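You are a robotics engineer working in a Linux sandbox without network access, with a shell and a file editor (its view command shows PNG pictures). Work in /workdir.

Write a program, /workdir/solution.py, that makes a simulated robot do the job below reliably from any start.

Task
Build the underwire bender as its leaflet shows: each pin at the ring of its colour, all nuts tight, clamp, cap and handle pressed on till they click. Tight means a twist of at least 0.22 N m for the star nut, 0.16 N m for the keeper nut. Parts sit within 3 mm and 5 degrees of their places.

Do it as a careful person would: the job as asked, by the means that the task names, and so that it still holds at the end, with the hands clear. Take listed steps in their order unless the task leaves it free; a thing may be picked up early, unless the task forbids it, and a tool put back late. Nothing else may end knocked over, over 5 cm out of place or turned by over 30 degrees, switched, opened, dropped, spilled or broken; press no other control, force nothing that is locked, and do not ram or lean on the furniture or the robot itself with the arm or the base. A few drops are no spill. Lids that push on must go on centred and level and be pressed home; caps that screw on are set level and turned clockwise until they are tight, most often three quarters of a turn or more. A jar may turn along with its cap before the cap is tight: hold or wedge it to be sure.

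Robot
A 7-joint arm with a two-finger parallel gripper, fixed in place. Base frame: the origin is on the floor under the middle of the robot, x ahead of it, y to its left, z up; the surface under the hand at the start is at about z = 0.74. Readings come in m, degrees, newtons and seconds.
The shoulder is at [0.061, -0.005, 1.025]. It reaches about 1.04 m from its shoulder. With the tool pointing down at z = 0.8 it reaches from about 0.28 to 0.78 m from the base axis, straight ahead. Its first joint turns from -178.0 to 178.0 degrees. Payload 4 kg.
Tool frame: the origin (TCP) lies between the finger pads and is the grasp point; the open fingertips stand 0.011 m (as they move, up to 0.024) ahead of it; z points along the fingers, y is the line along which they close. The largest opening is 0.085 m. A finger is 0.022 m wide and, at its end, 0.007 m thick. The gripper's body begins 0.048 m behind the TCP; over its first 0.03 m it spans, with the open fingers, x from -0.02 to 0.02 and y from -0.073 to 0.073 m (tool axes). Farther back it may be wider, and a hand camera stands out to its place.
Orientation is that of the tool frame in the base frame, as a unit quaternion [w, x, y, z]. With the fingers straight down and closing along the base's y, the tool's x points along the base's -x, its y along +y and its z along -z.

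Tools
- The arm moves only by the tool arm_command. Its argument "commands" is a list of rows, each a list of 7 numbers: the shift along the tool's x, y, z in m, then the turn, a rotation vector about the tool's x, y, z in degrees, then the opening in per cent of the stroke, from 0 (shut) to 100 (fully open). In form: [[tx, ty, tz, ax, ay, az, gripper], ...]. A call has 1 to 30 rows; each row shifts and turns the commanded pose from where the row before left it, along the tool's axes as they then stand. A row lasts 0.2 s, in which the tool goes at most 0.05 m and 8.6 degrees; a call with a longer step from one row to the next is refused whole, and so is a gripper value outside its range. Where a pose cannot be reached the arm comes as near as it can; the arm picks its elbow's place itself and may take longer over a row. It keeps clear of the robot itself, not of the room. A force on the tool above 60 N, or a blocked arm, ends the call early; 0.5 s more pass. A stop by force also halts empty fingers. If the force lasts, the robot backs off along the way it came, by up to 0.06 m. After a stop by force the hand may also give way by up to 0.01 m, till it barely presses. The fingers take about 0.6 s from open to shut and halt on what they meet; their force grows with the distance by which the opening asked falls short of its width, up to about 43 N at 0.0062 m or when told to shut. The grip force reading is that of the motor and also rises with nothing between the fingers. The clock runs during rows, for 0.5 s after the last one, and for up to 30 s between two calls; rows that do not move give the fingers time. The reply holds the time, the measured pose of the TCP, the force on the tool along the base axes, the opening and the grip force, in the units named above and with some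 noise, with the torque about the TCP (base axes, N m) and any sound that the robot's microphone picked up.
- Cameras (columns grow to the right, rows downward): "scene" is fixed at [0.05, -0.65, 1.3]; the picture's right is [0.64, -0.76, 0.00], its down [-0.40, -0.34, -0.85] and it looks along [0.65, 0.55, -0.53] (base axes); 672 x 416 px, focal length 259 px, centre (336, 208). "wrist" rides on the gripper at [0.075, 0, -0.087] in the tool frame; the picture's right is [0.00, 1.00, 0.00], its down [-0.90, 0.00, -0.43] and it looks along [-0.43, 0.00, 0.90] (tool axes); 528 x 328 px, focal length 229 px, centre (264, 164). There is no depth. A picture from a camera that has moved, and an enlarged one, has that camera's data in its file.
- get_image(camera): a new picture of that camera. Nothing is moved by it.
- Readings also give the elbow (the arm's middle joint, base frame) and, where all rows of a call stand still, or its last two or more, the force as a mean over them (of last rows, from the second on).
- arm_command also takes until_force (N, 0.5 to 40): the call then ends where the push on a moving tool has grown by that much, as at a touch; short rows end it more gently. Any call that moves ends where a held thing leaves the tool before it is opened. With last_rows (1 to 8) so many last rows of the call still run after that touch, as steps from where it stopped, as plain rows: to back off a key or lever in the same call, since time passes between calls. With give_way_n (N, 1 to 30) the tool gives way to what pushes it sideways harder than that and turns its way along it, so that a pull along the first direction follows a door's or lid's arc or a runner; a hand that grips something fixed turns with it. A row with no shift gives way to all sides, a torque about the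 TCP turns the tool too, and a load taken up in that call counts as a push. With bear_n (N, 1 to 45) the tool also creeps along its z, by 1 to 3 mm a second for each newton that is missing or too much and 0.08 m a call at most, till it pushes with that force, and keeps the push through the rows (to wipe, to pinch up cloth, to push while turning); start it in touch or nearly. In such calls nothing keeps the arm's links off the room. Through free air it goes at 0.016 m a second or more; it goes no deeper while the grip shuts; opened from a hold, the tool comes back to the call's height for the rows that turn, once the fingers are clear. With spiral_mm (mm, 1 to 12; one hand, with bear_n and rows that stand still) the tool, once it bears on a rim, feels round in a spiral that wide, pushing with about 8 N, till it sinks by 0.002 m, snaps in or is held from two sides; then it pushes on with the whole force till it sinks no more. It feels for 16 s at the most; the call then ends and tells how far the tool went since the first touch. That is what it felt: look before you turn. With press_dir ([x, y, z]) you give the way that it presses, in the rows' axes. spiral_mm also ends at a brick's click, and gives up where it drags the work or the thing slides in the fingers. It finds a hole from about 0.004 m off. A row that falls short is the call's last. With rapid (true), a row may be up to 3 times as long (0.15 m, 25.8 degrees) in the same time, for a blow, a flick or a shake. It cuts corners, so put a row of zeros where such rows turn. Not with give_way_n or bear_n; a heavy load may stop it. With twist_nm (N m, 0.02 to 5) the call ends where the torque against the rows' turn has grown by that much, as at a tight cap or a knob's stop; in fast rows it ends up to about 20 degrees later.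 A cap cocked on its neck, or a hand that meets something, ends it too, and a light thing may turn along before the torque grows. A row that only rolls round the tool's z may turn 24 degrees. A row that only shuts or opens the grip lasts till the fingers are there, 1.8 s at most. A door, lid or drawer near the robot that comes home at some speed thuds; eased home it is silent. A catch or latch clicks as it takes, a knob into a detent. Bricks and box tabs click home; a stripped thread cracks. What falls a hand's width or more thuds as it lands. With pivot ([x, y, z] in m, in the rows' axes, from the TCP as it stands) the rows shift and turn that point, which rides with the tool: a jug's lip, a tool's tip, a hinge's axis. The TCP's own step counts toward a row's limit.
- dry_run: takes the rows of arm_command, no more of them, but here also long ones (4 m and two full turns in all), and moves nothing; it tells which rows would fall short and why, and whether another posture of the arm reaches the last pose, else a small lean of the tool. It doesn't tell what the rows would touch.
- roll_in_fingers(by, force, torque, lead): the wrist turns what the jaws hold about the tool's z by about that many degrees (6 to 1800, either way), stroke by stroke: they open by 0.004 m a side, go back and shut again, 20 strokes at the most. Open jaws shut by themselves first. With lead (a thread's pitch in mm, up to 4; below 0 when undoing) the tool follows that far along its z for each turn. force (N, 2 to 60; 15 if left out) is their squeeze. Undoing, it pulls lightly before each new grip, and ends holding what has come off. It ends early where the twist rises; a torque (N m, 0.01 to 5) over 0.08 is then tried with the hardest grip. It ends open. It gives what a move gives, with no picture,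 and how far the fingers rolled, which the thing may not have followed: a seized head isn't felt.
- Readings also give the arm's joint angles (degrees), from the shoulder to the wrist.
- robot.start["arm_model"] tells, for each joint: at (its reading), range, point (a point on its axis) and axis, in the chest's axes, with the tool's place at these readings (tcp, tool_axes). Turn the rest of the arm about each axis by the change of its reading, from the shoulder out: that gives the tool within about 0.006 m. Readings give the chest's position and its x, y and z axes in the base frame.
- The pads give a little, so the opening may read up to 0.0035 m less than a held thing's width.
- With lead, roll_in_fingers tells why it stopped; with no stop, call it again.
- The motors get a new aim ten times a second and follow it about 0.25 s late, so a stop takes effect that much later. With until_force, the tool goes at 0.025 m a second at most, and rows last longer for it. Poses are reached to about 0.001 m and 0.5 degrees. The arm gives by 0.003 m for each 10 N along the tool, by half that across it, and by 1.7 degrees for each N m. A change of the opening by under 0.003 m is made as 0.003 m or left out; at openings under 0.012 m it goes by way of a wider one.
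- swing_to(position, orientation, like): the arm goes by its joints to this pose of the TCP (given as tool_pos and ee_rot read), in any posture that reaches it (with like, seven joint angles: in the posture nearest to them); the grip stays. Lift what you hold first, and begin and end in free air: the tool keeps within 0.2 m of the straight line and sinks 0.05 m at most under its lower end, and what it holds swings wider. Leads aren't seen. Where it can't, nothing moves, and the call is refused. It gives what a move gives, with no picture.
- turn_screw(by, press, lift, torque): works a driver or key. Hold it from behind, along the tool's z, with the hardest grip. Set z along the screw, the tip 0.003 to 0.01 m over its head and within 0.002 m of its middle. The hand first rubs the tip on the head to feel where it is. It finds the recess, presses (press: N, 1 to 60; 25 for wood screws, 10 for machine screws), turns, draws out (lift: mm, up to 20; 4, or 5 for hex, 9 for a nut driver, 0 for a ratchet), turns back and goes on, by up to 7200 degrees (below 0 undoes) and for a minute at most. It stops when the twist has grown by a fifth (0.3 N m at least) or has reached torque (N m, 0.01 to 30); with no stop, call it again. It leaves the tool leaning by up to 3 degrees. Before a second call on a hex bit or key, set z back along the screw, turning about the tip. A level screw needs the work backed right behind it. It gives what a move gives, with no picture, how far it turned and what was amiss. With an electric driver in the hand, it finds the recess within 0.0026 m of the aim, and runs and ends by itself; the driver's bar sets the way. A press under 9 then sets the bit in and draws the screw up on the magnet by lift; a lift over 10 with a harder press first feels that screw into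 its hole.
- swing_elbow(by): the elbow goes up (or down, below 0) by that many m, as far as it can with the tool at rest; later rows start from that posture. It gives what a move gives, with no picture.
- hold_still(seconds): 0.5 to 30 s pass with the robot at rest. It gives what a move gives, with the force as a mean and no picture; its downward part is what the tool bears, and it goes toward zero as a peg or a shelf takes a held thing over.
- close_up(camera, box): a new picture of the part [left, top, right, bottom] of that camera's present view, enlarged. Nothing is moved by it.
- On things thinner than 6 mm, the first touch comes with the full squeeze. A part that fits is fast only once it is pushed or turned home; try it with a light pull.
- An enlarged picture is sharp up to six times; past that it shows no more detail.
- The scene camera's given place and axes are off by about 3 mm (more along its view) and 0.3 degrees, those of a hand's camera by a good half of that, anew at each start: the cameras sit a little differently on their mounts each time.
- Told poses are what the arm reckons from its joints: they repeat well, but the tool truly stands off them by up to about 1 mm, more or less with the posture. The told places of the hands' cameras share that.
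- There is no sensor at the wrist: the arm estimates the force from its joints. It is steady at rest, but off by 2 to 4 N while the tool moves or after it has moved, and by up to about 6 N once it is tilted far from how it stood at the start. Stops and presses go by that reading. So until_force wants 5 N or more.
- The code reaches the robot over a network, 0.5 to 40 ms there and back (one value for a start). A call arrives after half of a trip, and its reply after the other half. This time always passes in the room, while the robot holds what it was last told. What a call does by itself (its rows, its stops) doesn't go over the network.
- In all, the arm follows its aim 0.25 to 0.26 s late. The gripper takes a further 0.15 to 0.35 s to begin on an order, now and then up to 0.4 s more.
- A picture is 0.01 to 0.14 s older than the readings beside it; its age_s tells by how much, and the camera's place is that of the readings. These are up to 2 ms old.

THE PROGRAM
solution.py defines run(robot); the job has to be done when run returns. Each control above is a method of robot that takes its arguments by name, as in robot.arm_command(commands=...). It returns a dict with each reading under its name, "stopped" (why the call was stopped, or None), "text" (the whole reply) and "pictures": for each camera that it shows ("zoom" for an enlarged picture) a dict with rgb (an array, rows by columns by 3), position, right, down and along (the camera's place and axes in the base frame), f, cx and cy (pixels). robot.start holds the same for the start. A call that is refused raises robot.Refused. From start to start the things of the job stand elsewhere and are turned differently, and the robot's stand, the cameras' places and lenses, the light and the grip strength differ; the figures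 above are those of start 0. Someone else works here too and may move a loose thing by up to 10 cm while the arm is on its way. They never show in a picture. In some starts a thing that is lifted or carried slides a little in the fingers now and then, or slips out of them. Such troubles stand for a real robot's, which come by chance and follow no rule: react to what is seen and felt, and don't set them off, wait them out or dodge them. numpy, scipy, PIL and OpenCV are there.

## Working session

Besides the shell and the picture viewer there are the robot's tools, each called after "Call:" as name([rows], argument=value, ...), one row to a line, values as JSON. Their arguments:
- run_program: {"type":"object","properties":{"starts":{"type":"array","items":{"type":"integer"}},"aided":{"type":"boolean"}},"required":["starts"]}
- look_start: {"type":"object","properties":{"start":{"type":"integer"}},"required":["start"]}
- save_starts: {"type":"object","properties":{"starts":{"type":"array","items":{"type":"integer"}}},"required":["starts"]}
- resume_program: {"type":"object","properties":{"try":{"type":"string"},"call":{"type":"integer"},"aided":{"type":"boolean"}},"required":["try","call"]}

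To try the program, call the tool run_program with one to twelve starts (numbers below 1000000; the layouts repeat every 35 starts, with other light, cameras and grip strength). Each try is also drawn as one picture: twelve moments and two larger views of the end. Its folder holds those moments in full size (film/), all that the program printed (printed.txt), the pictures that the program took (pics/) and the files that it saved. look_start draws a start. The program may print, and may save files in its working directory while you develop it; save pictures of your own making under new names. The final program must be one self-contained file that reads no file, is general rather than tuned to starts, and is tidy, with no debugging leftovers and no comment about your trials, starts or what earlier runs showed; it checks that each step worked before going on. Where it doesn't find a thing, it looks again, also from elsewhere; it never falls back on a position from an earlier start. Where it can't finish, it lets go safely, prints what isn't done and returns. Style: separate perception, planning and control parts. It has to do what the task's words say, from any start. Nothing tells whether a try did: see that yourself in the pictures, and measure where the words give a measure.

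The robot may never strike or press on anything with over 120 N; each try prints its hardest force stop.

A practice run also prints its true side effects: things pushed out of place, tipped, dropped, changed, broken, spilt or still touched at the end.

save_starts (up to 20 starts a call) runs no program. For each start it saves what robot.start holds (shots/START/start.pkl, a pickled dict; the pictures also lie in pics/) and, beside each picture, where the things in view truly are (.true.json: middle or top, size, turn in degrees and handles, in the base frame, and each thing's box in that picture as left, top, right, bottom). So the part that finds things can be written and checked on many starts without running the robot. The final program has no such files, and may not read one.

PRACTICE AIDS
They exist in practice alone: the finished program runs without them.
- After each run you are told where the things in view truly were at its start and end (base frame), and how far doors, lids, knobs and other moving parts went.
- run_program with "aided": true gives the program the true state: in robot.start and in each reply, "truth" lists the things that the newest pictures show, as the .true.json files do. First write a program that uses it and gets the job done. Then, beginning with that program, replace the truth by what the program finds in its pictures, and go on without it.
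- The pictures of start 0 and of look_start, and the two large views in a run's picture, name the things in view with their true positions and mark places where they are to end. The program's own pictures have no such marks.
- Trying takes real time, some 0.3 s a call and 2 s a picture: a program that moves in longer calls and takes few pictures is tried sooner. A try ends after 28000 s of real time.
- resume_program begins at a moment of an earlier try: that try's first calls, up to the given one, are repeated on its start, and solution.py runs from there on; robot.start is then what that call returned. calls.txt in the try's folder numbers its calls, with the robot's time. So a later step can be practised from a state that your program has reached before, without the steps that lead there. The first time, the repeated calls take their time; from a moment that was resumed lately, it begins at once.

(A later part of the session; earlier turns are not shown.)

```bash
cd /workdir && cat src/a_head.py src/b_kit.py
```

```text
"""Builds the underwire bender from its kit, in the order of its leaflet.

Sections: geometry, models of the kit, perception, planning, control, the job.
Lengths are in metres (the kit's drawings in millimetres), angles in degrees.
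"""
import contextlib
import itertools
from dataclasses import dataclass, field
from functools import cached_property, partial

import cv2
import numpy as np
from scipy import ndimage
from scipy.spatial import cKDTree
from scipy.spatial.transform import Rotation

MM = 1e-3
UP = np.array([0.0, 0.0, 1.0])


class Trouble(Exception):
    """A step did not work; it may be tried again."""


# ======================================================================== geometry

def turn(axis, degrees):
    """Rotation matrix about a unit axis, given as a vector or as 'x', 'y' or 'z'."""
    if isinstance(axis, str):
        axis = np.eye(3)["xyz".index(axis)]
    return cv2.Rodrigues(np.radians(degrees) * np.asarray(axis, float))[0]


def frame(position=(0.0, 0.0, 0.0), rotation=None):
    pose = np.eye(4)
    pose[:3, 3] = position
    if rotation is not None:
        pose[:3, :3] = rotation
    return pose


def flat(x, y, z, yaw=0.0):
    return frame((x, y, z), turn("z", yaw))


def inverse(pose):
    return frame(-pose[:3, :3].T @ pose[:3, 3], pose[:3, :3].T)


def carry(pose, points):
    return np.asarray(points) @ pose[:3, :3].T + pose[:3, 3]


def shifted(pose, shift):
    return frame(pose[:3, 3] + shift, pose[:3, :3])


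def nudged(pose, step, pivot):
    """The pose shifted by step[:3] and turned by the vector step[3:] (radians) about a point."""
    rotation = cv2.Rodrigues(np.asarray(step[3:], float))[0]
    return frame(pivot + rotation @ (pose[:3, 3] - pivot) + step[:3], rotation @ pose[:3, :3])


def yaw_of(pose):
    return np.degrees(np.arctan2(pose[1, 0], pose[0, 0]))


def lean_of(pose):
    return np.degrees(np.arccos(np.clip(pose[2, 2], -1.0, 1.0)))


def wrapped(degrees):
    return (degrees + 180.0) % 360.0 - 180.0


def heading(vector):
    return np.degrees(np.arctan2(vector[1], vector[0]))


def unit(vectors):
    return vectors / (np.linalg.norm(vectors, axis=-1, keepdims=True) + 1e-12)


def gap_between(a, b):
    """Distance and angle between two poses."""
    angle = Rotation.from_matrix(a[:3, :3].T @ b[:3, :3]).magnitude()
    return np.linalg.norm(a[:3, 3] - b[:3, 3]), np.degrees(angle)


def arc(x, y, radius, start=0.0, end=360.0, count=48):
    angles = np.radians(np.linspace(start, end, count + 1))
    return np.stack([x + radius * np.cos(angles), y + radius * np.sin(angles)], 1)


def rounded_hull(centres, radius):
    points = np.vstack([arc(x, y, radius) for x, y in centres]).astype(np.float32)
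    hull = cv2.convexHull(points)[:, 0].astype(float)
    return np.vstack([hull, hull[:1]])


def along(line, z, step):
    """Evenly spaced points and tangents on a level polyline."""
    lengths = np.linalg.norm(np.diff(line, axis=0), axis=1)
    run = np.concatenate([[0.0], np.cumsum(lengths)])
    count = max(int(run[-1] / step), 12)
    at = (np.arange(count) + 0.5) * run[-1] / count
    piece = np.searchsorted(run, at) - 1
    tangents = unit(np.diff(line, axis=0))[piece]
    points = line[piece] + tangents * (at - run[piece])[:, None]
    return np.column_stack([points, np.full(count, z)]), np.column_stack([tangents, np.zeros(count)])


class Turned:
    """A solid of revolution about an upright axis; profiles are (radius, height) in mm, bottom up."""

    def __init__(self, outer, bore=None, at=(0.0, 0.0), rims=None):
        self.outer = np.array(outer, float) * MM
        self.bore = None if bore is None else np.array(bore, float) * MM
        self.at = np.array(at, float) * MM
        self.rims = np.array(list(outer) + list(bore or []) if rims is None else rims, float) * MM
        reach = self.outer[:, 0].max()
        self.box = np.array([[*(self.at - reach), self.outer[0, 1]], [*(self.at + reach), self.outer[-1, 1]]])

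    def contains(self, points, skin):
        radius = np.hypot(points[..., 0] - self.at[0], points[..., 1] - self.at[1])
        z = points[..., 2]
        inside = (z > self.outer[0, 1] + skin) & (z < self.outer[-1, 1] - skin)
        inside &= radius < np.interp(z, self.outer[:, 1], self.outer[:, 0]) - skin
        if self.bore is not None:
            inside &= radius > np.interp(z, self.bore[:, 1], self.bore[:, 0], left=-1.0, right=-1.0) + skin
        return inside

    def edges(self, eye, step):
        found = [along(arc(*self.at, radius), z, step) for radius, z in self.rims]
        found += [self._horizon(index, eye, step) for index, corner in enumerate(self.outer)
                  if not (self.rims == corner).all(1).any()]
        toward = eye[:2] - self.at
        bearing = np.arctan2(toward[1], toward[0])
        for (r0, z0), (r1, z1) in zip(self.outer[:-1], self.outer[1:]):
            if z1 - z0 < 2.0 * MM:
                continue
            slope = (r1 - r0) / (z1 - z0)
            cosine = (r0 + slope * (eye[2] - z0)) / (np.linalg.norm(toward) + 1e-9)
            if abs(cosine) > 0.95:
                continue
            count = max(int((z1 - z0) / step), 1)
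            z = z0 + (np.arange(count) + 0.5) / count * (z1 - z0)
            for side in (-1.0, 1.0):
                angle = bearing + side * np.arccos(cosine)
                out = np.array([np.cos(angle), np.sin(angle)])
                points = np.column_stack([self.at + np.outer(r0 + slope * (z - z0), out), z])
                found.append((points, np.tile(unit(np.append(slope * out, 1.0)), (count, 1))))
        return found

    def _horizon(self, index, eye, step):
        """The stretches of a smooth corner's ring that are on the outline, between a face that shows and one that doesn't."""
        radius, z = self.outer[index]
        points, tangents = along(arc(*self.at, radius), z, step)
        sight = np.column_stack([((eye[:2] - points[:, :2]) * (points[:, :2] - self.at)).sum(1) / radius, eye[2] - points[:, 2]])
        profile = np.vstack([self.outer[0] * (0.0, 1.0), self.outer, self.outer[-1] * (0.0, 1.0)])
        below, above = (sight @ (rise, -run) > 0.0 for run, rise in np.diff(profile, axis=0)[index:index + 2])
        return points[below != above], tangents[below != above]


class Slab:
    """A flat solid: a closed outline with holes (closed lines) between two heights, in mm."""

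    def __init__(self, outline, low, high, holes=(), marks=()):
        self.lines = [np.array(line, float) * MM for line in (outline, *holes)]
        self.marks = [np.array(line, float) * MM for line in marks]
        self.low, self.high = low * MM, high * MM
        self.box = np.array([[*self.lines[0].min(0), self.low], [*self.lines[0].max(0), self.high]])
        self.grain = max(0.1 * MM, np.ptp(self.box, axis=0).max() / 1500.0)
        self.corner = self.box[0, :2] - 2 * self.grain

    @cached_property
    def depth(self):
        size = np.ceil((self.box[1, :2] - self.corner) / self.grain).astype(int) + 3
        mask = np.zeros(size[::-1], np.uint8)
        for index, line in enumerate(self.lines):
            cv2.fillPoly(mask, [np.round((line - self.corner) / self.grain).astype(np.int32)], int(index == 0))
        return (cv2.distanceTransform(mask, cv2.DIST_L2, 3) - 1.0) * self.grain

    def contains(self, points, skin):
        cell = np.round((points[..., :2] - self.corner) / self.grain).astype(int)
        depth = self.depth[np.clip(cell[..., 1], 0, self.depth.shape[0] - 1),
                           np.clip(cell[..., 0], 0, self.depth.shape[1] - 1)]
        return (depth > skin) & (points[..., 2] > self.low + skin) & (points[..., 2] < self.high - skin)

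    def edges(self, eye, step):
        found = [along(line, z, step) for line in self.lines for z in (self.low, self.high)]
        return found + [along(line, self.high, step) for line in self.marks]


class Shape:
    """A rigid thing made of solids, in its own frame (z up, origin under its axis)."""

    def __init__(self, *solids):
        self.solids = solids
        corners = np.vstack([solid.box for solid in solids])
        self.box = np.array([corners.min(0), corners.max(0)])
        self.middle = self.box.mean(0)
        self.size = self.box[1] - self.box[0]
        self.is_round = all(isinstance(solid, Turned) for solid in solids)

    @cached_property
    def surface(self):
        """Points on the surface: 2 mm apart, or more on large solids."""
        found = []
        for solid in self.solids:
            step = max(2.0 * MM, np.ptp(solid.box, axis=0).max() / 80.0)
            axes = [np.linspace(low + 0.2 * MM, high - 0.2 * MM, int((high - low) / step) + 2) for low, high in solid.box.T]
            grid = np.stack(np.meshgrid(*axes, indexing="ij"), -1)
            inside = solid.contains(grid, 0.0)
            found.append(grid[inside & ~ndimage.binary_erosion(inside)])
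        return np.vstack(found)

    @cached_property
    def spots(self):
        """A few hundred points scattered over the bulkiest solid, which bears the thing's colour."""
        bulk = max(self.solids, key=lambda solid: np.ptp(solid.box, axis=0).prod())
        return np.random.default_rng(0).permutation(self.surface[bulk.contains(self.surface, 0.0)])[:300]

    def contains(self, points, skin):
        return np.any([solid.contains(points, skin) for solid in self.solids], axis=0)

    def blocks(self, points, eye, skin=0.12 * MM):
        """Which of the points this shape hides from the eye."""
        hidden = np.zeros(len(points), bool)
        rays = eye - points
        rays = np.where(np.abs(rays) < 1e-9, 1e-9, rays)
        for solid in self.solids:
            ends = (solid.box[:, None] - points) / rays
            near, far = np.maximum(ends.min(0).max(1), 0.0), np.minimum(ends.max(0).min(1), 1.0)
            crossing = np.flatnonzero((near < far) & ~hidden)
            if len(crossing):
                share = near[crossing, None] + np.outer((far - near)[crossing], np.linspace(0.0, 1.0, 40) ** 1.5)
                probes = points[crossing, None] + share[..., None] * rays[crossing, None]
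                hidden[crossing] = solid.contains(probes, skin).any(1)
        return hidden

    def edges(self, eye, step):
        """Points and tangents of the edges and outlines that show from the eye."""
        found = [piece for solid in self.solids for piece in solid.edges(eye, step)]
        points, tangents = np.vstack([p for p, _ in found]), np.vstack([t for _, t in found])
        shown = ~self.blocks(points, eye)
        return points[shown], tangents[shown]


# ======================================================================== the kit and the hand

def closed(*pieces):
    line = np.vstack(pieces)
    return np.vstack([line, line[:1]])


def rectangle(x0, x1, y0, y1):
    return closed([(x1, y1), (x0, y1), (x0, y0), (x1, y0)])


def block(x0, x1, y0, y1, z0, z1):
    return Slab(rectangle(x0, x1, y0, y1), z0, z1)


def peg(radius, low, high, at=(0.0, 0.0)):
    return Turned([(radius, low), (radius, high - 1.5), (radius - 1.0, high)], at=at,
                  rims=[(radius, low), (radius - 1.0, high)])


# The base plate's frame: origin on its top at the centre post, x toward the lock hole, y toward the leaflet.
PLATE_THICKNESS = 16.0 * MM
STOP_HOLES = [(78.0 * np.cos(a), 78.0 * np.sin(a)) for a in np.radians([45.0, 70.0, 95.0, 120.0, 145.0])]
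LOCK_HOLE = (97.0, 0.0)
STUDS = [(-124.0, -39.0), (-74.0, -39.0), (-99.0, -65.0)]
ROLLER_PEG, HANDLE_PEG, CLAMP_PEG = (63.0, 0.0), (131.0, 0.0), (-6.0, -36.0)
RING_RADIUS = 11.0
SQUARE_HOLE = rectangle(-6.8, 6.8, -6.8, 6.8)
KEEPER_HOLES = [(25.0, 0.0), (-25.0, 0.0), (0.0, -26.0)]

PLATE = Shape(
    Slab(rounded_hull([(104, 88), (-134, 88), (-134, -76), (104, -76)], 8.0), -16.0, 0.0,
         marks=[arc(*hole, 3.9) for hole in (*STOP_HOLES, LOCK_HOLE)] + [arc(*LOCK_HOLE, RING_RADIUS)]),
    Turned([(7.7, 0.0), (7.7, 8.0)], at=(72.3, 0.0)),
    Turned([(9.7, 0.0), (9.7, 18.0)]), block(-6.5, 6.5, -6.5, 6.5, 18.0, 36.6), peg(5.0, 36.6, 50.0),
    *[Turned([(8.0, 0.0), (8.0, 17.0)], at=stud) for stud in STUDS],
    *[peg(4.0, 17.0, top, stud) for stud, top in zip(STUDS, (47.0, 47.0, 41.0))])

ROLLER = Shape(Turned([(11.4, 0.0), (12.0, 0.6), (12.0, 13.4), (11.4, 14.0)], [(5.1, 0.0), (4.3, 0.8), (4.3, 13.2), (5.1, 14.0)],
                      rims=[(11.4, 0.0), (12.0, 7.0), (11.4, 14.0), (5.1, 0.0), (4.3, 0.8), (4.3, 13.2), (5.1, 14.0)]))
STOP_PIN = Shape(Turned([(3.5, 0.0), (3.5, 11.0)]), Turned([(8.0, 11.0), (8.0, 33.8), (6.8, 35.0)], rims=[(8.0, 11.0), (6.8, 35.0)]))
SHAPES = {
    "base plate": PLATE,
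    "thrust washer": Shape(Turned([(18.4, 0.0), (19.0, 0.6), (19.0, 7.4), (18.4, 8.0)],
                                  [(11.1, 0.0), (10.3, 0.8), (10.3, 7.2), (11.1, 8.0)])),
    "bending arm": Shape(
        Slab(closed(arc(0.0, 0.0, 19.0, 43.2, 316.8), arc(131.5, 0.0, 13.0, -90.0, 90.0, 12)), 0.0, 9.0,
             [arc(0.0, 0.0, 10.3), arc(*LOCK_HOLE, 4.2)]),
        peg(4.0, 9.0, 33.5, ROLLER_PEG), peg(5.0, 9.0, 31.0, HANDLE_PEG)),
    "black lock pin": Shape(Turned([(2.9, 0.0), (3.9, 1.2), (3.9, 29.0)], rims=[(2.9, 0.0)]),
                            Turned([(8.0, 29.0), (8.0, 51.8), (6.8, 53.0)], rims=[(8.0, 29.0), (6.8, 53.0)])),
    "wire former": Shape(
        Slab(closed(arc(0.0, 0.0, 50.0, -122.0, 122.0, 64)), 0.0, 10.0, [SQUARE_HOLE]),
        Slab(arc(0.0, 0.0, 16.0), 10.0, 22.0, [SQUARE_HOLE]), peg(3.0, 10.0, 21.0, CLAMP_PEG)),
    "star nut": Shape(Turned([(8.4, 0.0), (9.0, 0.6), (9.0, 8.0)], [(5.3, 0.0), (5.3, 8.0)]),
                      Turned([(16.3, 8.0), (16.3, 18.0)], [(5.3, 8.0), (5.3, 18.0)])),
    "bending roller": ROLLER,
    "wire clamp": Shape(Turned([(8.8, 0.0), (9.0, 9.8), (9.0, 14.4), (7.5, 16.0)], [(3.7, 0.0), (3.0, 0.7), (3.0, 11.0)],
                               rims=[(8.8, 0.0), (9.0, 9.8), (9.0, 14.4), (7.5, 16.0), (3.7, 0.0), (3.0, 0.7)])),
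    "arm handle": Shape(Turned([(10.8, 0.0), (10.8, 21.0), (12.4, 32.0), (12.9, 48.0), (10.9, 58.0), (5.2, 62.0)],
                               rims=[(10.8, 0.0), (10.8, 21.0)])),
    "roller cap": Shape(Turned([(7.4, 0.0), (8.0, 0.6), (8.0, 11.5), (6.5, 13.0)], [(4.9, 0.0), (4.1, 0.8), (4.1, 9.0)],
                               rims=[(7.4, 0.0), (8.0, 9.0), (6.5, 13.0), (4.1, 0.8)])),
    "guide roller": ROLLER,
    "keeper plate": Shape(Slab(rounded_hull(KEEPER_HOLES, 10.0), 0.0, 8.0, [arc(*hole, 4.3) for hole in KEEPER_HOLES])),
    "keeper nut": Shape(Turned([(7.4, 0.0), (8.0, 0.6), (8.0, 8.0)], [(4.9, 0.0), (4.3, 0.6), (4.3, 8.0)],
                               rims=[(7.4, 0.0), (8.0, 8.0), (4.7, 0.0)]),
                        Turned([(11.7, 8.0), (11.7, 17.3), (11.4, 18.0)], [(4.3, 8.0), (4.3, 17.5), (4.7, 18.0)],
                               rims=[(11.7, 8.0), (11.4, 18.0), (4.7, 18.0)])),
    "red stop pin": STOP_PIN,
    "green stop pin": STOP_PIN,
    "pin rack": Shape(Slab(rectangle(-18.0, 18.0, -65.0, 65.0), 0.0, 34.0, marks=[arc(0.0, y, 3.9) for y in (-44, 0, 44)])),
    "leaflet": Shape(block(-210.0, 210.0, 0.0, 300.0, -7.0, 0.0)),
}
LEAFLET_LEAN = 30.0
RACK_HOLE_FLOOR = 23.0 * MM
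LEDGES = (PLATE_THICKNESS, 33.0 * MM, 45.0 * MM, 56.0 * MM)     # heights on the bender at which a fallen part may rest

# Colours against that of the bench: lightness, how far it may vary, redness, yellowness.
TINTS = {
    "leaflet": (1.0, 0.4, -0.017, -0.047), "pin rack": (0.76, 0.15, 0.067, 0.118),
    "bending arm": (0.82, 0.15, 0.053, 0.34), "wire former": (0.88, 0.14, -0.022, -0.057),
    "keeper plate": (0.73, 0.15, 0.124, -0.25), "star nut": (0.72, 0.14, -0.118, -0.345),
    "thrust washer": (0.72, 0.16, 0.079, 0.3), "roller cap": (0.75, 0.14, -0.265, -0.18),
    "red stop pin": (0.68, 0.14, 0.42, 0.16), "green stop pin": (0.68, 0.14, -0.235, -0.01),
    "arm handle": (0.66, 0.14, 0.112, 0.12), "wire clamp": (0.72, 0.16, 0.079, 0.3),
    "black lock pin": (0.55, 0.12, -0.008, -0.025), "bending roller": (0.61, 0.11, -0.026, -0.063),
    "guide roller": (1.1, 0.18, -0.015, -0.046), "keeper nut": (0.92, 0.25, -0.02, -0.056),
}
TAPE_TINT = (0.9, 0.15, 0.051, 0.29)
REVERSIBLE = ("thrust washer", "bending roller", "guide roller", "keeper plate")
STOP_PINS = ("red stop pin", "green stop pin")
PINS = ("black lock pin", *STOP_PINS)
LOOK_ALIKES = ("bending roller", "guide roller", "keeper nut")


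@dataclass(frozen=True)
class Pinch:
    """Two opposite faces of a part; lengths in mm."""
    point: tuple            # midway between them
    width: float
    depth: float            # how far the fingertips pass that point while the part stands upright
    across: tuple = None    # the line of closing; None on a round body
    cost: float = 0.0


PINCHES = {
    "thrust washer": [Pinch((0, 0, 4), 38.0, 2.5)],
    "bending arm": [Pinch((56, 0, 4.5), 26.0, 3.0, (0, 1, 0)), Pinch((*ROLLER_PEG, 20), 8.0, 9.5, cost=12.0)],
    "black lock pin": [Pinch((0, 0, 42), 16.0, 8.0), Pinch((0, 0, 48), 16.0, 4.0, cost=5.0)],
    "wire former": [Pinch((0, 0, 16), 32.0, 4.5)],
    "star nut": [Pinch((0, 0, 13), 33.0, 6.5)],
    "bending roller": [Pinch((0, 0, 7), 24.0, 5.0)],
    "wire clamp": [Pinch((0, 0, 8), 18.0, 4.5)],
    "arm handle": [Pinch((0, 0, 39), 25.5, 13.0), Pinch((0, 0, 31), 62.0, 0.0, (0, 0, 1), cost=15.0)],
    "roller cap": [Pinch((0, 0, 6.5), 16.0, 3.5)],
    "guide roller": [Pinch((0, 0, 7), 24.0, 5.0)],
    "keeper plate": [Pinch((0, -13, 4), 46.0, 2.5, (0, 1, 0)),
                     *[Pinch((side * 12.0, -12.5, 4), 56.0, 2.5, (side * 0.721, 0.693, 0), cost=6.0) for side in (-1, 1)]],
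    "keeper nut": [Pinch((0, 0, 13), 23.5, 7.0)],
    **{name: [Pinch((0, 0, 25), 16.0, 9.0), Pinch((0, 0, 30), 16.0, 4.0, cost=5.0)] for name in STOP_PINS},
}


@dataclass(frozen=True)
class Step:
    """One part put in its place; lengths in mm."""
    name: str
    seat: tuple             # where the part's origin goes, in the frame of its carrier
    entry: float            # how far above the seat it first meets its peg or hole
    fit: str = "loose"      # or "press" or "screw"
    carrier: str = None     # the part that bears the seat; None for the base plate
    through: str = None     # a part whose hole it passes on its way to the seat
    twist: float = 0.0      # N m, the least that counts as tight
    lead: float = 0.0       # of the thread


STEPS = [
    Step("thrust washer", (0, 0, 0), 50),
    Step("bending arm", (0, 0, 8), 42),
    Step("black lock pin", (*LOCK_HOLE, -11.5), 29, through="bending arm"),
    Step("wire former", (0, 0, 18), 32),
    Step("star nut", (0, 0, 40), 10, "screw", twist=0.22, lead=1.5),
    Step("bending roller", (*ROLLER_PEG, 9), 24.5, carrier="bending arm"),
    Step("wire clamp", (*CLAMP_PEG, 10), 11, "press", "wire former"),
    Step("arm handle", (*HANDLE_PEG, 9), 22, "press", "bending arm"),
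    Step("roller cap", (*ROLLER_PEG, 24.5), 9, "press", "bending arm"),
    *[Step("guide roller", (*stud, 17), entry) for stud, entry in zip(STUDS, (30, 30, 24))],
    Step("keeper plate", (-99, -39, 31), 16),
    *[Step("keeper nut", (*stud, 39), 8, "screw", twist=0.16, lead=1.25) for stud in STUDS[:2]],
    *[Step(name, (0, 0, -11), 11) for name in STOP_PINS],       # measured from the ring of the pin's colour
]


@dataclass(eq=False)
class Part:
    name: str
    pose: np.ndarray = None         # None while it is held or lost
    seated: bool = False
    last_seen: np.ndarray = None    # where to begin a search for it

    @property
    def shape(self):
        return SHAPES[self.name]

    @property
    def is_round(self):
        return self.shape.is_round

    @property
    def middle(self):
        return carry(self.pose, self.shape.middle)

    @property
    def points(self):
        return carry(self.pose, self.shape.surface)


BENCH_HEIGHT = 0.74
STROKE = 0.085
PAD_HALF_WIDTH = 0.011
CAMERA_TILT = 25.48
MOUNT = frame((0.075, 0.0, -0.087), turn("z", 90.0) @ turn("x", -CAMERA_TILT))


def fingertip(opening):
    """How far the fingertips stand ahead of the TCP; their linkage swings on an arc."""
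    return np.sqrt(0.0575 ** 2 - (opening / 2.0 - 0.0057) ** 2) - 0.033


def finger_boxes(opening):
    """Pads, their carriers and their links as (x0, x1, y0, y1, z0, z1) in mm, in the tool frame."""
    half, tip = opening / 2.0 / MM, fingertip(opening) / MM
    one = [(-11.0, 11.0, half, half + 7.0, tip - 38.0, tip), (-8.0, 8.0, half + 6.0, half + 13.5, tip - 45.0, tip - 5.0),
           (-20.0, 20.0, half, half + 17.0, tip - 50.0, tip - 37.0), (-20.0, 20.0, half, half + 33.0, -48.0, tip - 43.0)]
    return one + [(x0, x1, -y1, -y0, z0, z1) for x0, x1, y0, y1, z0, z1 in one]


BODY_BOXES = [(-20.0, 20.0, -73.0, 73.0, -80.0, -48.0), (-42.0, 42.0, -42.0, 42.0, -320.0, -72.0),
              (42.0, 100.0, -26.0, 26.0, -122.0, -72.0), (42.0, 92.0, -50.0, 50.0, -168.0, -122.0),
              (-62.0, -42.0, -22.0, 22.0, -118.0, -70.0)]
```

```bash
cd /workdir && cat src/c_vision.py
```

```text
# ======================================================================== perception

class View:
    """A picture with the pose of its camera (x right, y down, z along the view)."""

    def __init__(self, picture, tool, mount, opening):
        axes = np.column_stack([picture["right"], picture["down"], picture["along"]])
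        self.tool = frame(tool[:3, 3], Rotation.from_matrix(axes).as_matrix() @ MOUNT[:3, :3].T)
        self.pose, self.opening = self.tool @ mount, opening
        self.f, self.centre = picture["f"], np.array([picture["cx"], picture["cy"]]) - 0.5
        self.rgb = np.asarray(picture["rgb"], np.float32)
        self.size = np.array(self.rgb.shape[1::-1])
        self.smooth = cv2.GaussianBlur(self.rgb, (0, 0), 0.7)
        self.screens = [(Shape(*[block(*box) for box in finger_boxes(opening) + BODY_BOXES[:1]]), self.tool)]

    @property
    def eye(self):
        return self.pose[:3, 3]

    def project(self, points, pose=None):
        local = carry(inverse(self.pose if pose is None else pose), points)
        return self.centre + self.f * local[..., :2] / np.maximum(local[..., 2:], 1e-3)

    def rays(self, pixels):
        pixels = np.asarray(pixels, float)
        local = np.concatenate([(pixels - self.centre) / self.f, np.ones_like(pixels[..., :1])], -1)
        return local @ self.pose[:3, :3].T

    def on_level(self, pixels, z):
        rays = self.rays(pixels)
        return self.eye + rays * ((z - self.eye[2]) / rays[..., 2:])

    def pixel_size(self, point):
        return max((point - self.eye) @ self.pose[:3, 2], 0.02) / self.f

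    def shows(self, points, border=3.0):
        """Which points lie in the picture and are not behind a known screen such as a finger."""
        pixels = self.project(points)
        shown = ((pixels > border) & (pixels < self.size - 1 - border)).all(-1)
        for shape, pose in self.screens:
            back = inverse(pose)
            shown[shown] = ~shape.blocks(carry(back, points[shown]), carry(back, self.eye))
        return shown

    @cached_property
    def clear(self):
        """1 where the picture shows the room, 0 where it shows the hand."""
        mask = np.ones(self.size[::-1], np.float32)
        for box in finger_boxes(self.opening) + BODY_BOXES[:1]:
            corners = np.array(list(itertools.product(box[:2], box[2:4], box[4:]))) * MM
            pixels = np.clip(self.project(carry(self.tool, corners)), -8000, 8000).astype(np.int32)
            cv2.fillConvexPoly(mask, cv2.convexHull(pixels), 0.0)
        mask[[0, -1]] = mask[:, [0, -1]] = 0.0
        return cv2.erode(mask, np.ones((7, 7), np.uint8))

    @cached_property
    def trust(self):
        """How much each pixel tells about the bench: most where it looks straight down."""
        rows, columns = np.indices(self.clear.shape, np.float32)
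        steepness = -unit(self.rays(np.dstack([columns, rows])))[..., 2]
        return (self.clear * np.clip(steepness - 0.55, 0.0, 1.0) ** 2).astype(np.float32)


def grain_of(tone):
    """Edge direction at each pixel as cosine and sine of twice its angle, scaled by its clearness."""
    gx = cv2.Sobel(tone, cv2.CV_32F, 1, 0, scale=0.125)
    gy = cv2.Sobel(tone, cv2.CV_32F, 0, 1, scale=0.125)
    total = np.ones((1, 3), np.float32)
    xx, yy, xy = (cv2.transform(product, total) for product in (gx * gx, gy * gy, gx * gy))
    return np.dstack([xx - yy, 2.0 * xy]) / (xx + yy + 0.15)[..., None]


def sample(image, pixels):
    """Interpolated values of an image at an array of pixel positions."""
    pixels = np.asarray(pixels, np.float32)
    count, width = pixels.size // 2, 1024
    grid = np.zeros(((count // width + 1) * width, 2), np.float32)
    grid[:count] = pixels.reshape(-1, 2)
    values = cv2.remap(image, grid.reshape(-1, width, 2), None, cv2.INTER_LINEAR, borderMode=cv2.BORDER_REPLICATE)
    return values.reshape(len(grid), -1)[:count].reshape(pixels.shape[:-1] + image.shape[2:])


def visible_edges(view, shape, pose, spacing=4.0):
    """Edge points and tangents of a shape, in its own frame, that a view shows."""
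    step = spacing * view.pixel_size(carry(pose, shape.middle))
    points, tangents = shape.edges(carry(inverse(pose), view.eye), step)
    shown = view.shows(carry(pose, points))
    return points[shown], tangents[shown]


def image_normals(view, points, tangents):
    pixels = view.project(points)
    ahead = unit(view.project(points + 0.1 * MM * tangents) - pixels)
    return pixels, np.stack([-ahead[..., 1], ahead[..., 0]], -1)


def edge_peaks(view, pixels, normals, reach):
    """Offsets (px) and strengths (0 to 1) of the picture's edges along each normal."""
    offsets = np.arange(-np.ceil(reach) - 2.0, np.ceil(reach) + 2.5)
    sideways = np.stack([normals[:, 1], -normals[:, 0]], 1)
    line = pixels[:, None] + offsets[None, :, None] * normals[:, None]
    colours = sum(sample(view.smooth, line + side * sideways[:, None]) for side in (-1.5, 0.0, 1.5)) / 3.0
    slope = np.linalg.norm(colours[:, 2:] - colours[:, :-2], axis=2) / 2.0
    before, here, after = slope[:, :-2], slope[:, 1:-1], slope[:, 2:]
    peak = (here >= before) & (here > after)
    fine = np.where(peak, 0.5 * (before - after) / np.minimum(before - 2.0 * here + after, -1e-6), 0.0)
    return offsets[2:-2] + fine, peak * here ** 2 / (here ** 2 + 0.09 * (colours[:, 2:-2].mean(2) + 8.0))


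def pull_of_edges(offsets, strengths, moved, width):
    """For each sample: how far the nearby edges pull it, and how much that counts."""
    apart = offsets - moved[:, None]
    weights = strengths * np.exp(-0.5 * (apart / width) ** 2)
    total = weights.sum(1)
    return (weights * apart).sum(1) / (total + 1e-9), total / (total + 0.25)


def settle(matches, spread, offset, widths):
    """Linear fit of sample motions to edges. matches: (jacobian, offsets, strengths) per view."""
    step = np.zeros(len(spread))
    for width in widths:
        system, side = np.diag(1.0 / spread ** 2), -(offset + step) / spread ** 2
        for jacobian, offsets, strengths in matches:
            pull, weight = pull_of_edges(offsets, strengths, jacobian @ step, width)
            weighted = jacobian.T * (weight / max(width, 1.0) ** 2 / 4.0)
            system, side = system + weighted @ jacobian, side + weighted @ pull
        step = step + np.linalg.solve(system, side)
    return step


def motion_jacobian(view, points, normals, pivot):
    """Motion of each point along its image normal for a shift and a turn about the pivot."""
    local = carry(inverse(view.pose), points)
    slope = np.column_stack([normals, -(normals * local[:, :2]).sum(1) / local[:, 2]]) * (view.f / local[:, 2:])
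    slope = slope @ view.pose[:3, :3].T
    return np.hstack([slope, np.cross(points - pivot, slope)])


def edge_support(views, shape, pose):
    """Share of the shape's edges that the pictures confirm."""
    support = []
    for view in views:
        points, tangents = visible_edges(view, shape, pose)
        if len(points):
            pixels, normals = image_normals(view, carry(pose, points), tangents @ pose[:3, :3].T)
            offsets, strengths = edge_peaks(view, pixels, normals, 3.0)
            support.append((strengths * np.exp(-0.5 * (offsets / 1.2) ** 2)).max(1))
    return float(sum(map(np.sum, support)) / (sum(map(len, support)) + 8.0))


def align(views, shape, pose, freedom, reach=6.0, pivot=None):
    """Moves a pose until the shape's edges lie on those of the pictures.

    freedom: rows of (shift, turn vector), each as long as that motion is uncertain.
    """
    freedom = np.asarray(freedom, float)
    moved = np.zeros(len(freedom))
    for width in (reach, max(reach / 2.5, 1.5), 1.2):
        centre = carry(pose, shape.middle) if pivot is None else pivot
        matches = []
        for view in views:
            points, tangents = visible_edges(view, shape, pose)
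            if len(points) > 5:
                points = carry(pose, points)
                pixels, normals = image_normals(view, points, tangents @ pose[:3, :3].T)
                jacobian = motion_jacobian(view, points, normals, centre) @ freedom.T
                matches.append((jacobian, *edge_peaks(view, pixels, normals, 2.5 * width + 1.0)))
        step = settle(matches, np.ones(len(freedom)), moved, np.geomspace(width, max(width / 2.0, 0.8), 8))
        pose, moved = nudged(pose, step @ freedom, centre), moved + step
    return pose


def freedoms(shifts=(), turns=()):
    """Rows for align: shift vectors in m and turn vectors in degrees."""
    return [[*s, 0.0, 0.0, 0.0] for s in shifts] + [[0.0, 0.0, 0.0, *np.radians(t)] for t in turns]


class Chart:
    """A level map of the bench: its frame lies on the bench top, columns run along x, rows along y."""

    def __init__(self, origin, low, high, cell):
        self.origin, self.low, self.cell = origin, np.array(low, float), cell
        self.size = tuple(int(count) for count in (np.array(high) - low) / cell)

    def cells(self, points):
        return (carry(inverse(self.origin), points)[..., :2] - self.low) / self.cell

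    def points(self, cells, level=0.0):
        places = self.low + np.asarray(cells) * self.cell
        return carry(self.origin, np.concatenate([places, np.full_like(places[..., :1], level)], -1))

    def around(self, mask, margin):
        """The part of the chart that holds a mask, with a margin in m."""
        corners = np.argwhere(mask)[:, ::-1] * self.cell + self.low
        return Chart(self.origin, corners.min(0) - margin, corners.max(0) + margin, self.cell)

    def fill(self, image, points, value):
        """Paints the outline of the points into an image of the chart."""
        cv2.fillConvexPoly(image, cv2.convexHull(np.round(self.cells(points)).astype(np.int32)), value)

    def lay(self, view, image, level):
        """An image of a view, drawn on the plane at that height over the bench."""
        plane = np.array([[self.cell, 0, self.low[0]], [0, self.cell, self.low[1]], [0, 0, level], [0, 0, 1]])
        lens = np.array([[view.f, 0, view.centre[0]], [0, view.f, view.centre[1]], [0, 0, 1]])
        homography = lens @ (inverse(view.pose) @ self.origin)[:3] @ plane
        return cv2.warpPerspective(image, homography, self.size, flags=cv2.INTER_LINEAR | cv2.WARP_INVERSE_MAP)

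    def merge(self, views, layers, level, doubt):
        """Mean of layers that the views gave for that height; it fades where their trust is under the doubt."""
        total, weights = 0.0, doubt
        for view, layer in zip(views, layers):
            weight = cv2.erode(self.lay(view, view.trust, level), np.ones((3, 3), np.uint8))
            weight = weight.reshape(weight.shape + (1,) * (layer.ndim - 2))
            total, weights = total + weight * layer, weights + weight
        return total / weights

    def grain(self, views, level):
        """Edge directions that the views agree on at that height."""
        layers = (grain_of(self.lay(view, np.sqrt(view.smooth + 8.0), level)) for view in views)
        return cv2.GaussianBlur(self.merge(views, layers, level, 0.004), (0, 0), 0.8)


def stencil(points, tangents, cell):
    """Edge points (about the origin) drawn as a filter that answers to matching edge directions."""
    half = int(np.abs(points[:, :2]).max() / cell) + 2
    image = np.zeros((2 * half + 1, 2 * half + 1, 2), np.float32)
    angle = 2.0 * np.arctan2(tangents[:, 1], tangents[:, 0])
    column, row = np.round(points[:, :2] / cell + half).astype(int).T
    np.add.at(image, (row, column), -np.column_stack([np.cos(angle), np.sin(angle)]) / len(points))
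    return image


def footprint(points, cell):
    """Points (about the origin) drawn as a filter: the mean over their outline less half that around it."""
    half = int(np.abs(points[:, :2]).max() / cell) + 6
    body = np.zeros((2 * half + 1, 2 * half + 1), np.uint8)
    cv2.fillConvexPoly(body, cv2.convexHull(np.round(points[:, :2] / cell + half).astype(np.int32)), 1)
    ring = cv2.dilate(body, np.ones((9, 9), np.uint8)) - cv2.dilate(body, np.ones((3, 3), np.uint8))
    return (body / body.sum() - 0.5 * ring / ring.sum()).astype(np.float32)


def answer(image, kernel):
    return cv2.transform(np.dstack([cv2.filter2D(image[..., k], -1, kernel[..., k], borderType=cv2.BORDER_CONSTANT)
                                    for k in range(2)]), np.ones((1, 2), np.float32))


def peaks(score, count, apart):
    """Cells (column, row) of the highest local maxima."""
    top = (score == cv2.dilate(score, np.ones((2 * apart + 1, 2 * apart + 1), np.uint8))) & (score > 0.0)
    rows, columns = np.nonzero(top)
    order = np.argsort(-score[rows, columns])[:count]
    return list(zip(columns[order], rows[order]))


def on_bench(spread, turn_spread=0.0, rise=0.0):
    """Freedoms of a thing that stays level."""
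    return freedoms([(spread, 0, 0), (0, spread, 0), (0, 0, rise)], [(0, 0, turn_spread)])


def find_plate(view, bench_z):
    """The base plate's pose in a wide picture of the bench, with the share of its edges that were seen."""
    middle = view.on_level(view.size * (0.5, 0.35), bench_z)
    chart = Chart(flat(*middle[:2], bench_z), (-0.55, -0.55), (0.55, 0.55), 3.0 * MM)
    grain = cv2.GaussianBlur(chart.grain([view], PLATE_THICKNESS), (0, 0), 0.8)
    points, tangents = PLATE.edges(10.0 * UP, 1.5 * MM)
    top = np.abs(points[:, 2]) < MM
    guesses = []
    for yaw in range(0, 360, 3):
        rotation = turn("z", yaw)
        score = answer(grain, stencil(points[top] @ rotation.T, tangents[top] @ rotation.T, chart.cell))
        guesses += [(score[row, column], column, row, yaw) for column, row in peaks(score, 2, 15)]
    fits = []
    for _, column, row, yaw in sorted(guesses, reverse=True)[:12]:
        pose = flat(*chart.points((column, row), PLATE_THICKNESS), yaw)
        pose = align([view], PLATE, pose, on_bench(6 * MM, 3.0, 4 * MM), 4.0)
        fits.append((edge_support([view], PLATE, pose), pose))
    return max(fits, key=lambda fit: fit[0], default=(0.0, None))


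def calibrate(views, plate):
    """Fits the plate's pose and the camera's place on the hand to pictures from many sides."""
    mount, moved = MOUNT, np.zeros(12)
    spread = np.array([3 * MM] * 3 + [1e-9, 1e-9, 0.02] + [3 * MM] * 3 + [0.004] * 3)
    for width in (5.0, 3.0, 2.0, 1.5, 1.2, 1.2):
        matches = []
        for view in views:
            view.pose = view.tool @ mount
            points, tangents = visible_edges(view, PLATE, plate, 3.0)
            if len(points) > 20:
                points, axes = carry(plate, points), view.tool[:3, :3]
                pixels, normals = image_normals(view, points, tangents @ plate[:3, :3].T)
                of_plate = motion_jacobian(view, points, normals, plate[:3, 3])
                of_camera = -motion_jacobian(view, points, normals, view.eye)
                matches.append((np.hstack([of_plate, of_camera[:, :3] @ axes, of_camera[:, 3:] @ axes]),
                                *edge_peaks(view, pixels, normals, 2.5 * width + 1.0)))
        step = settle(matches, spread, moved, np.geomspace(width, max(width / 1.5, 0.8), 6))
        plate, mount, moved = nudged(plate, step[:6], plate[:3, 3]), nudged(mount, step[6:], mount[:3, 3]), moved + step
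    for view in views:
        view.pose = view.tool @ mount
    return plate, mount
```

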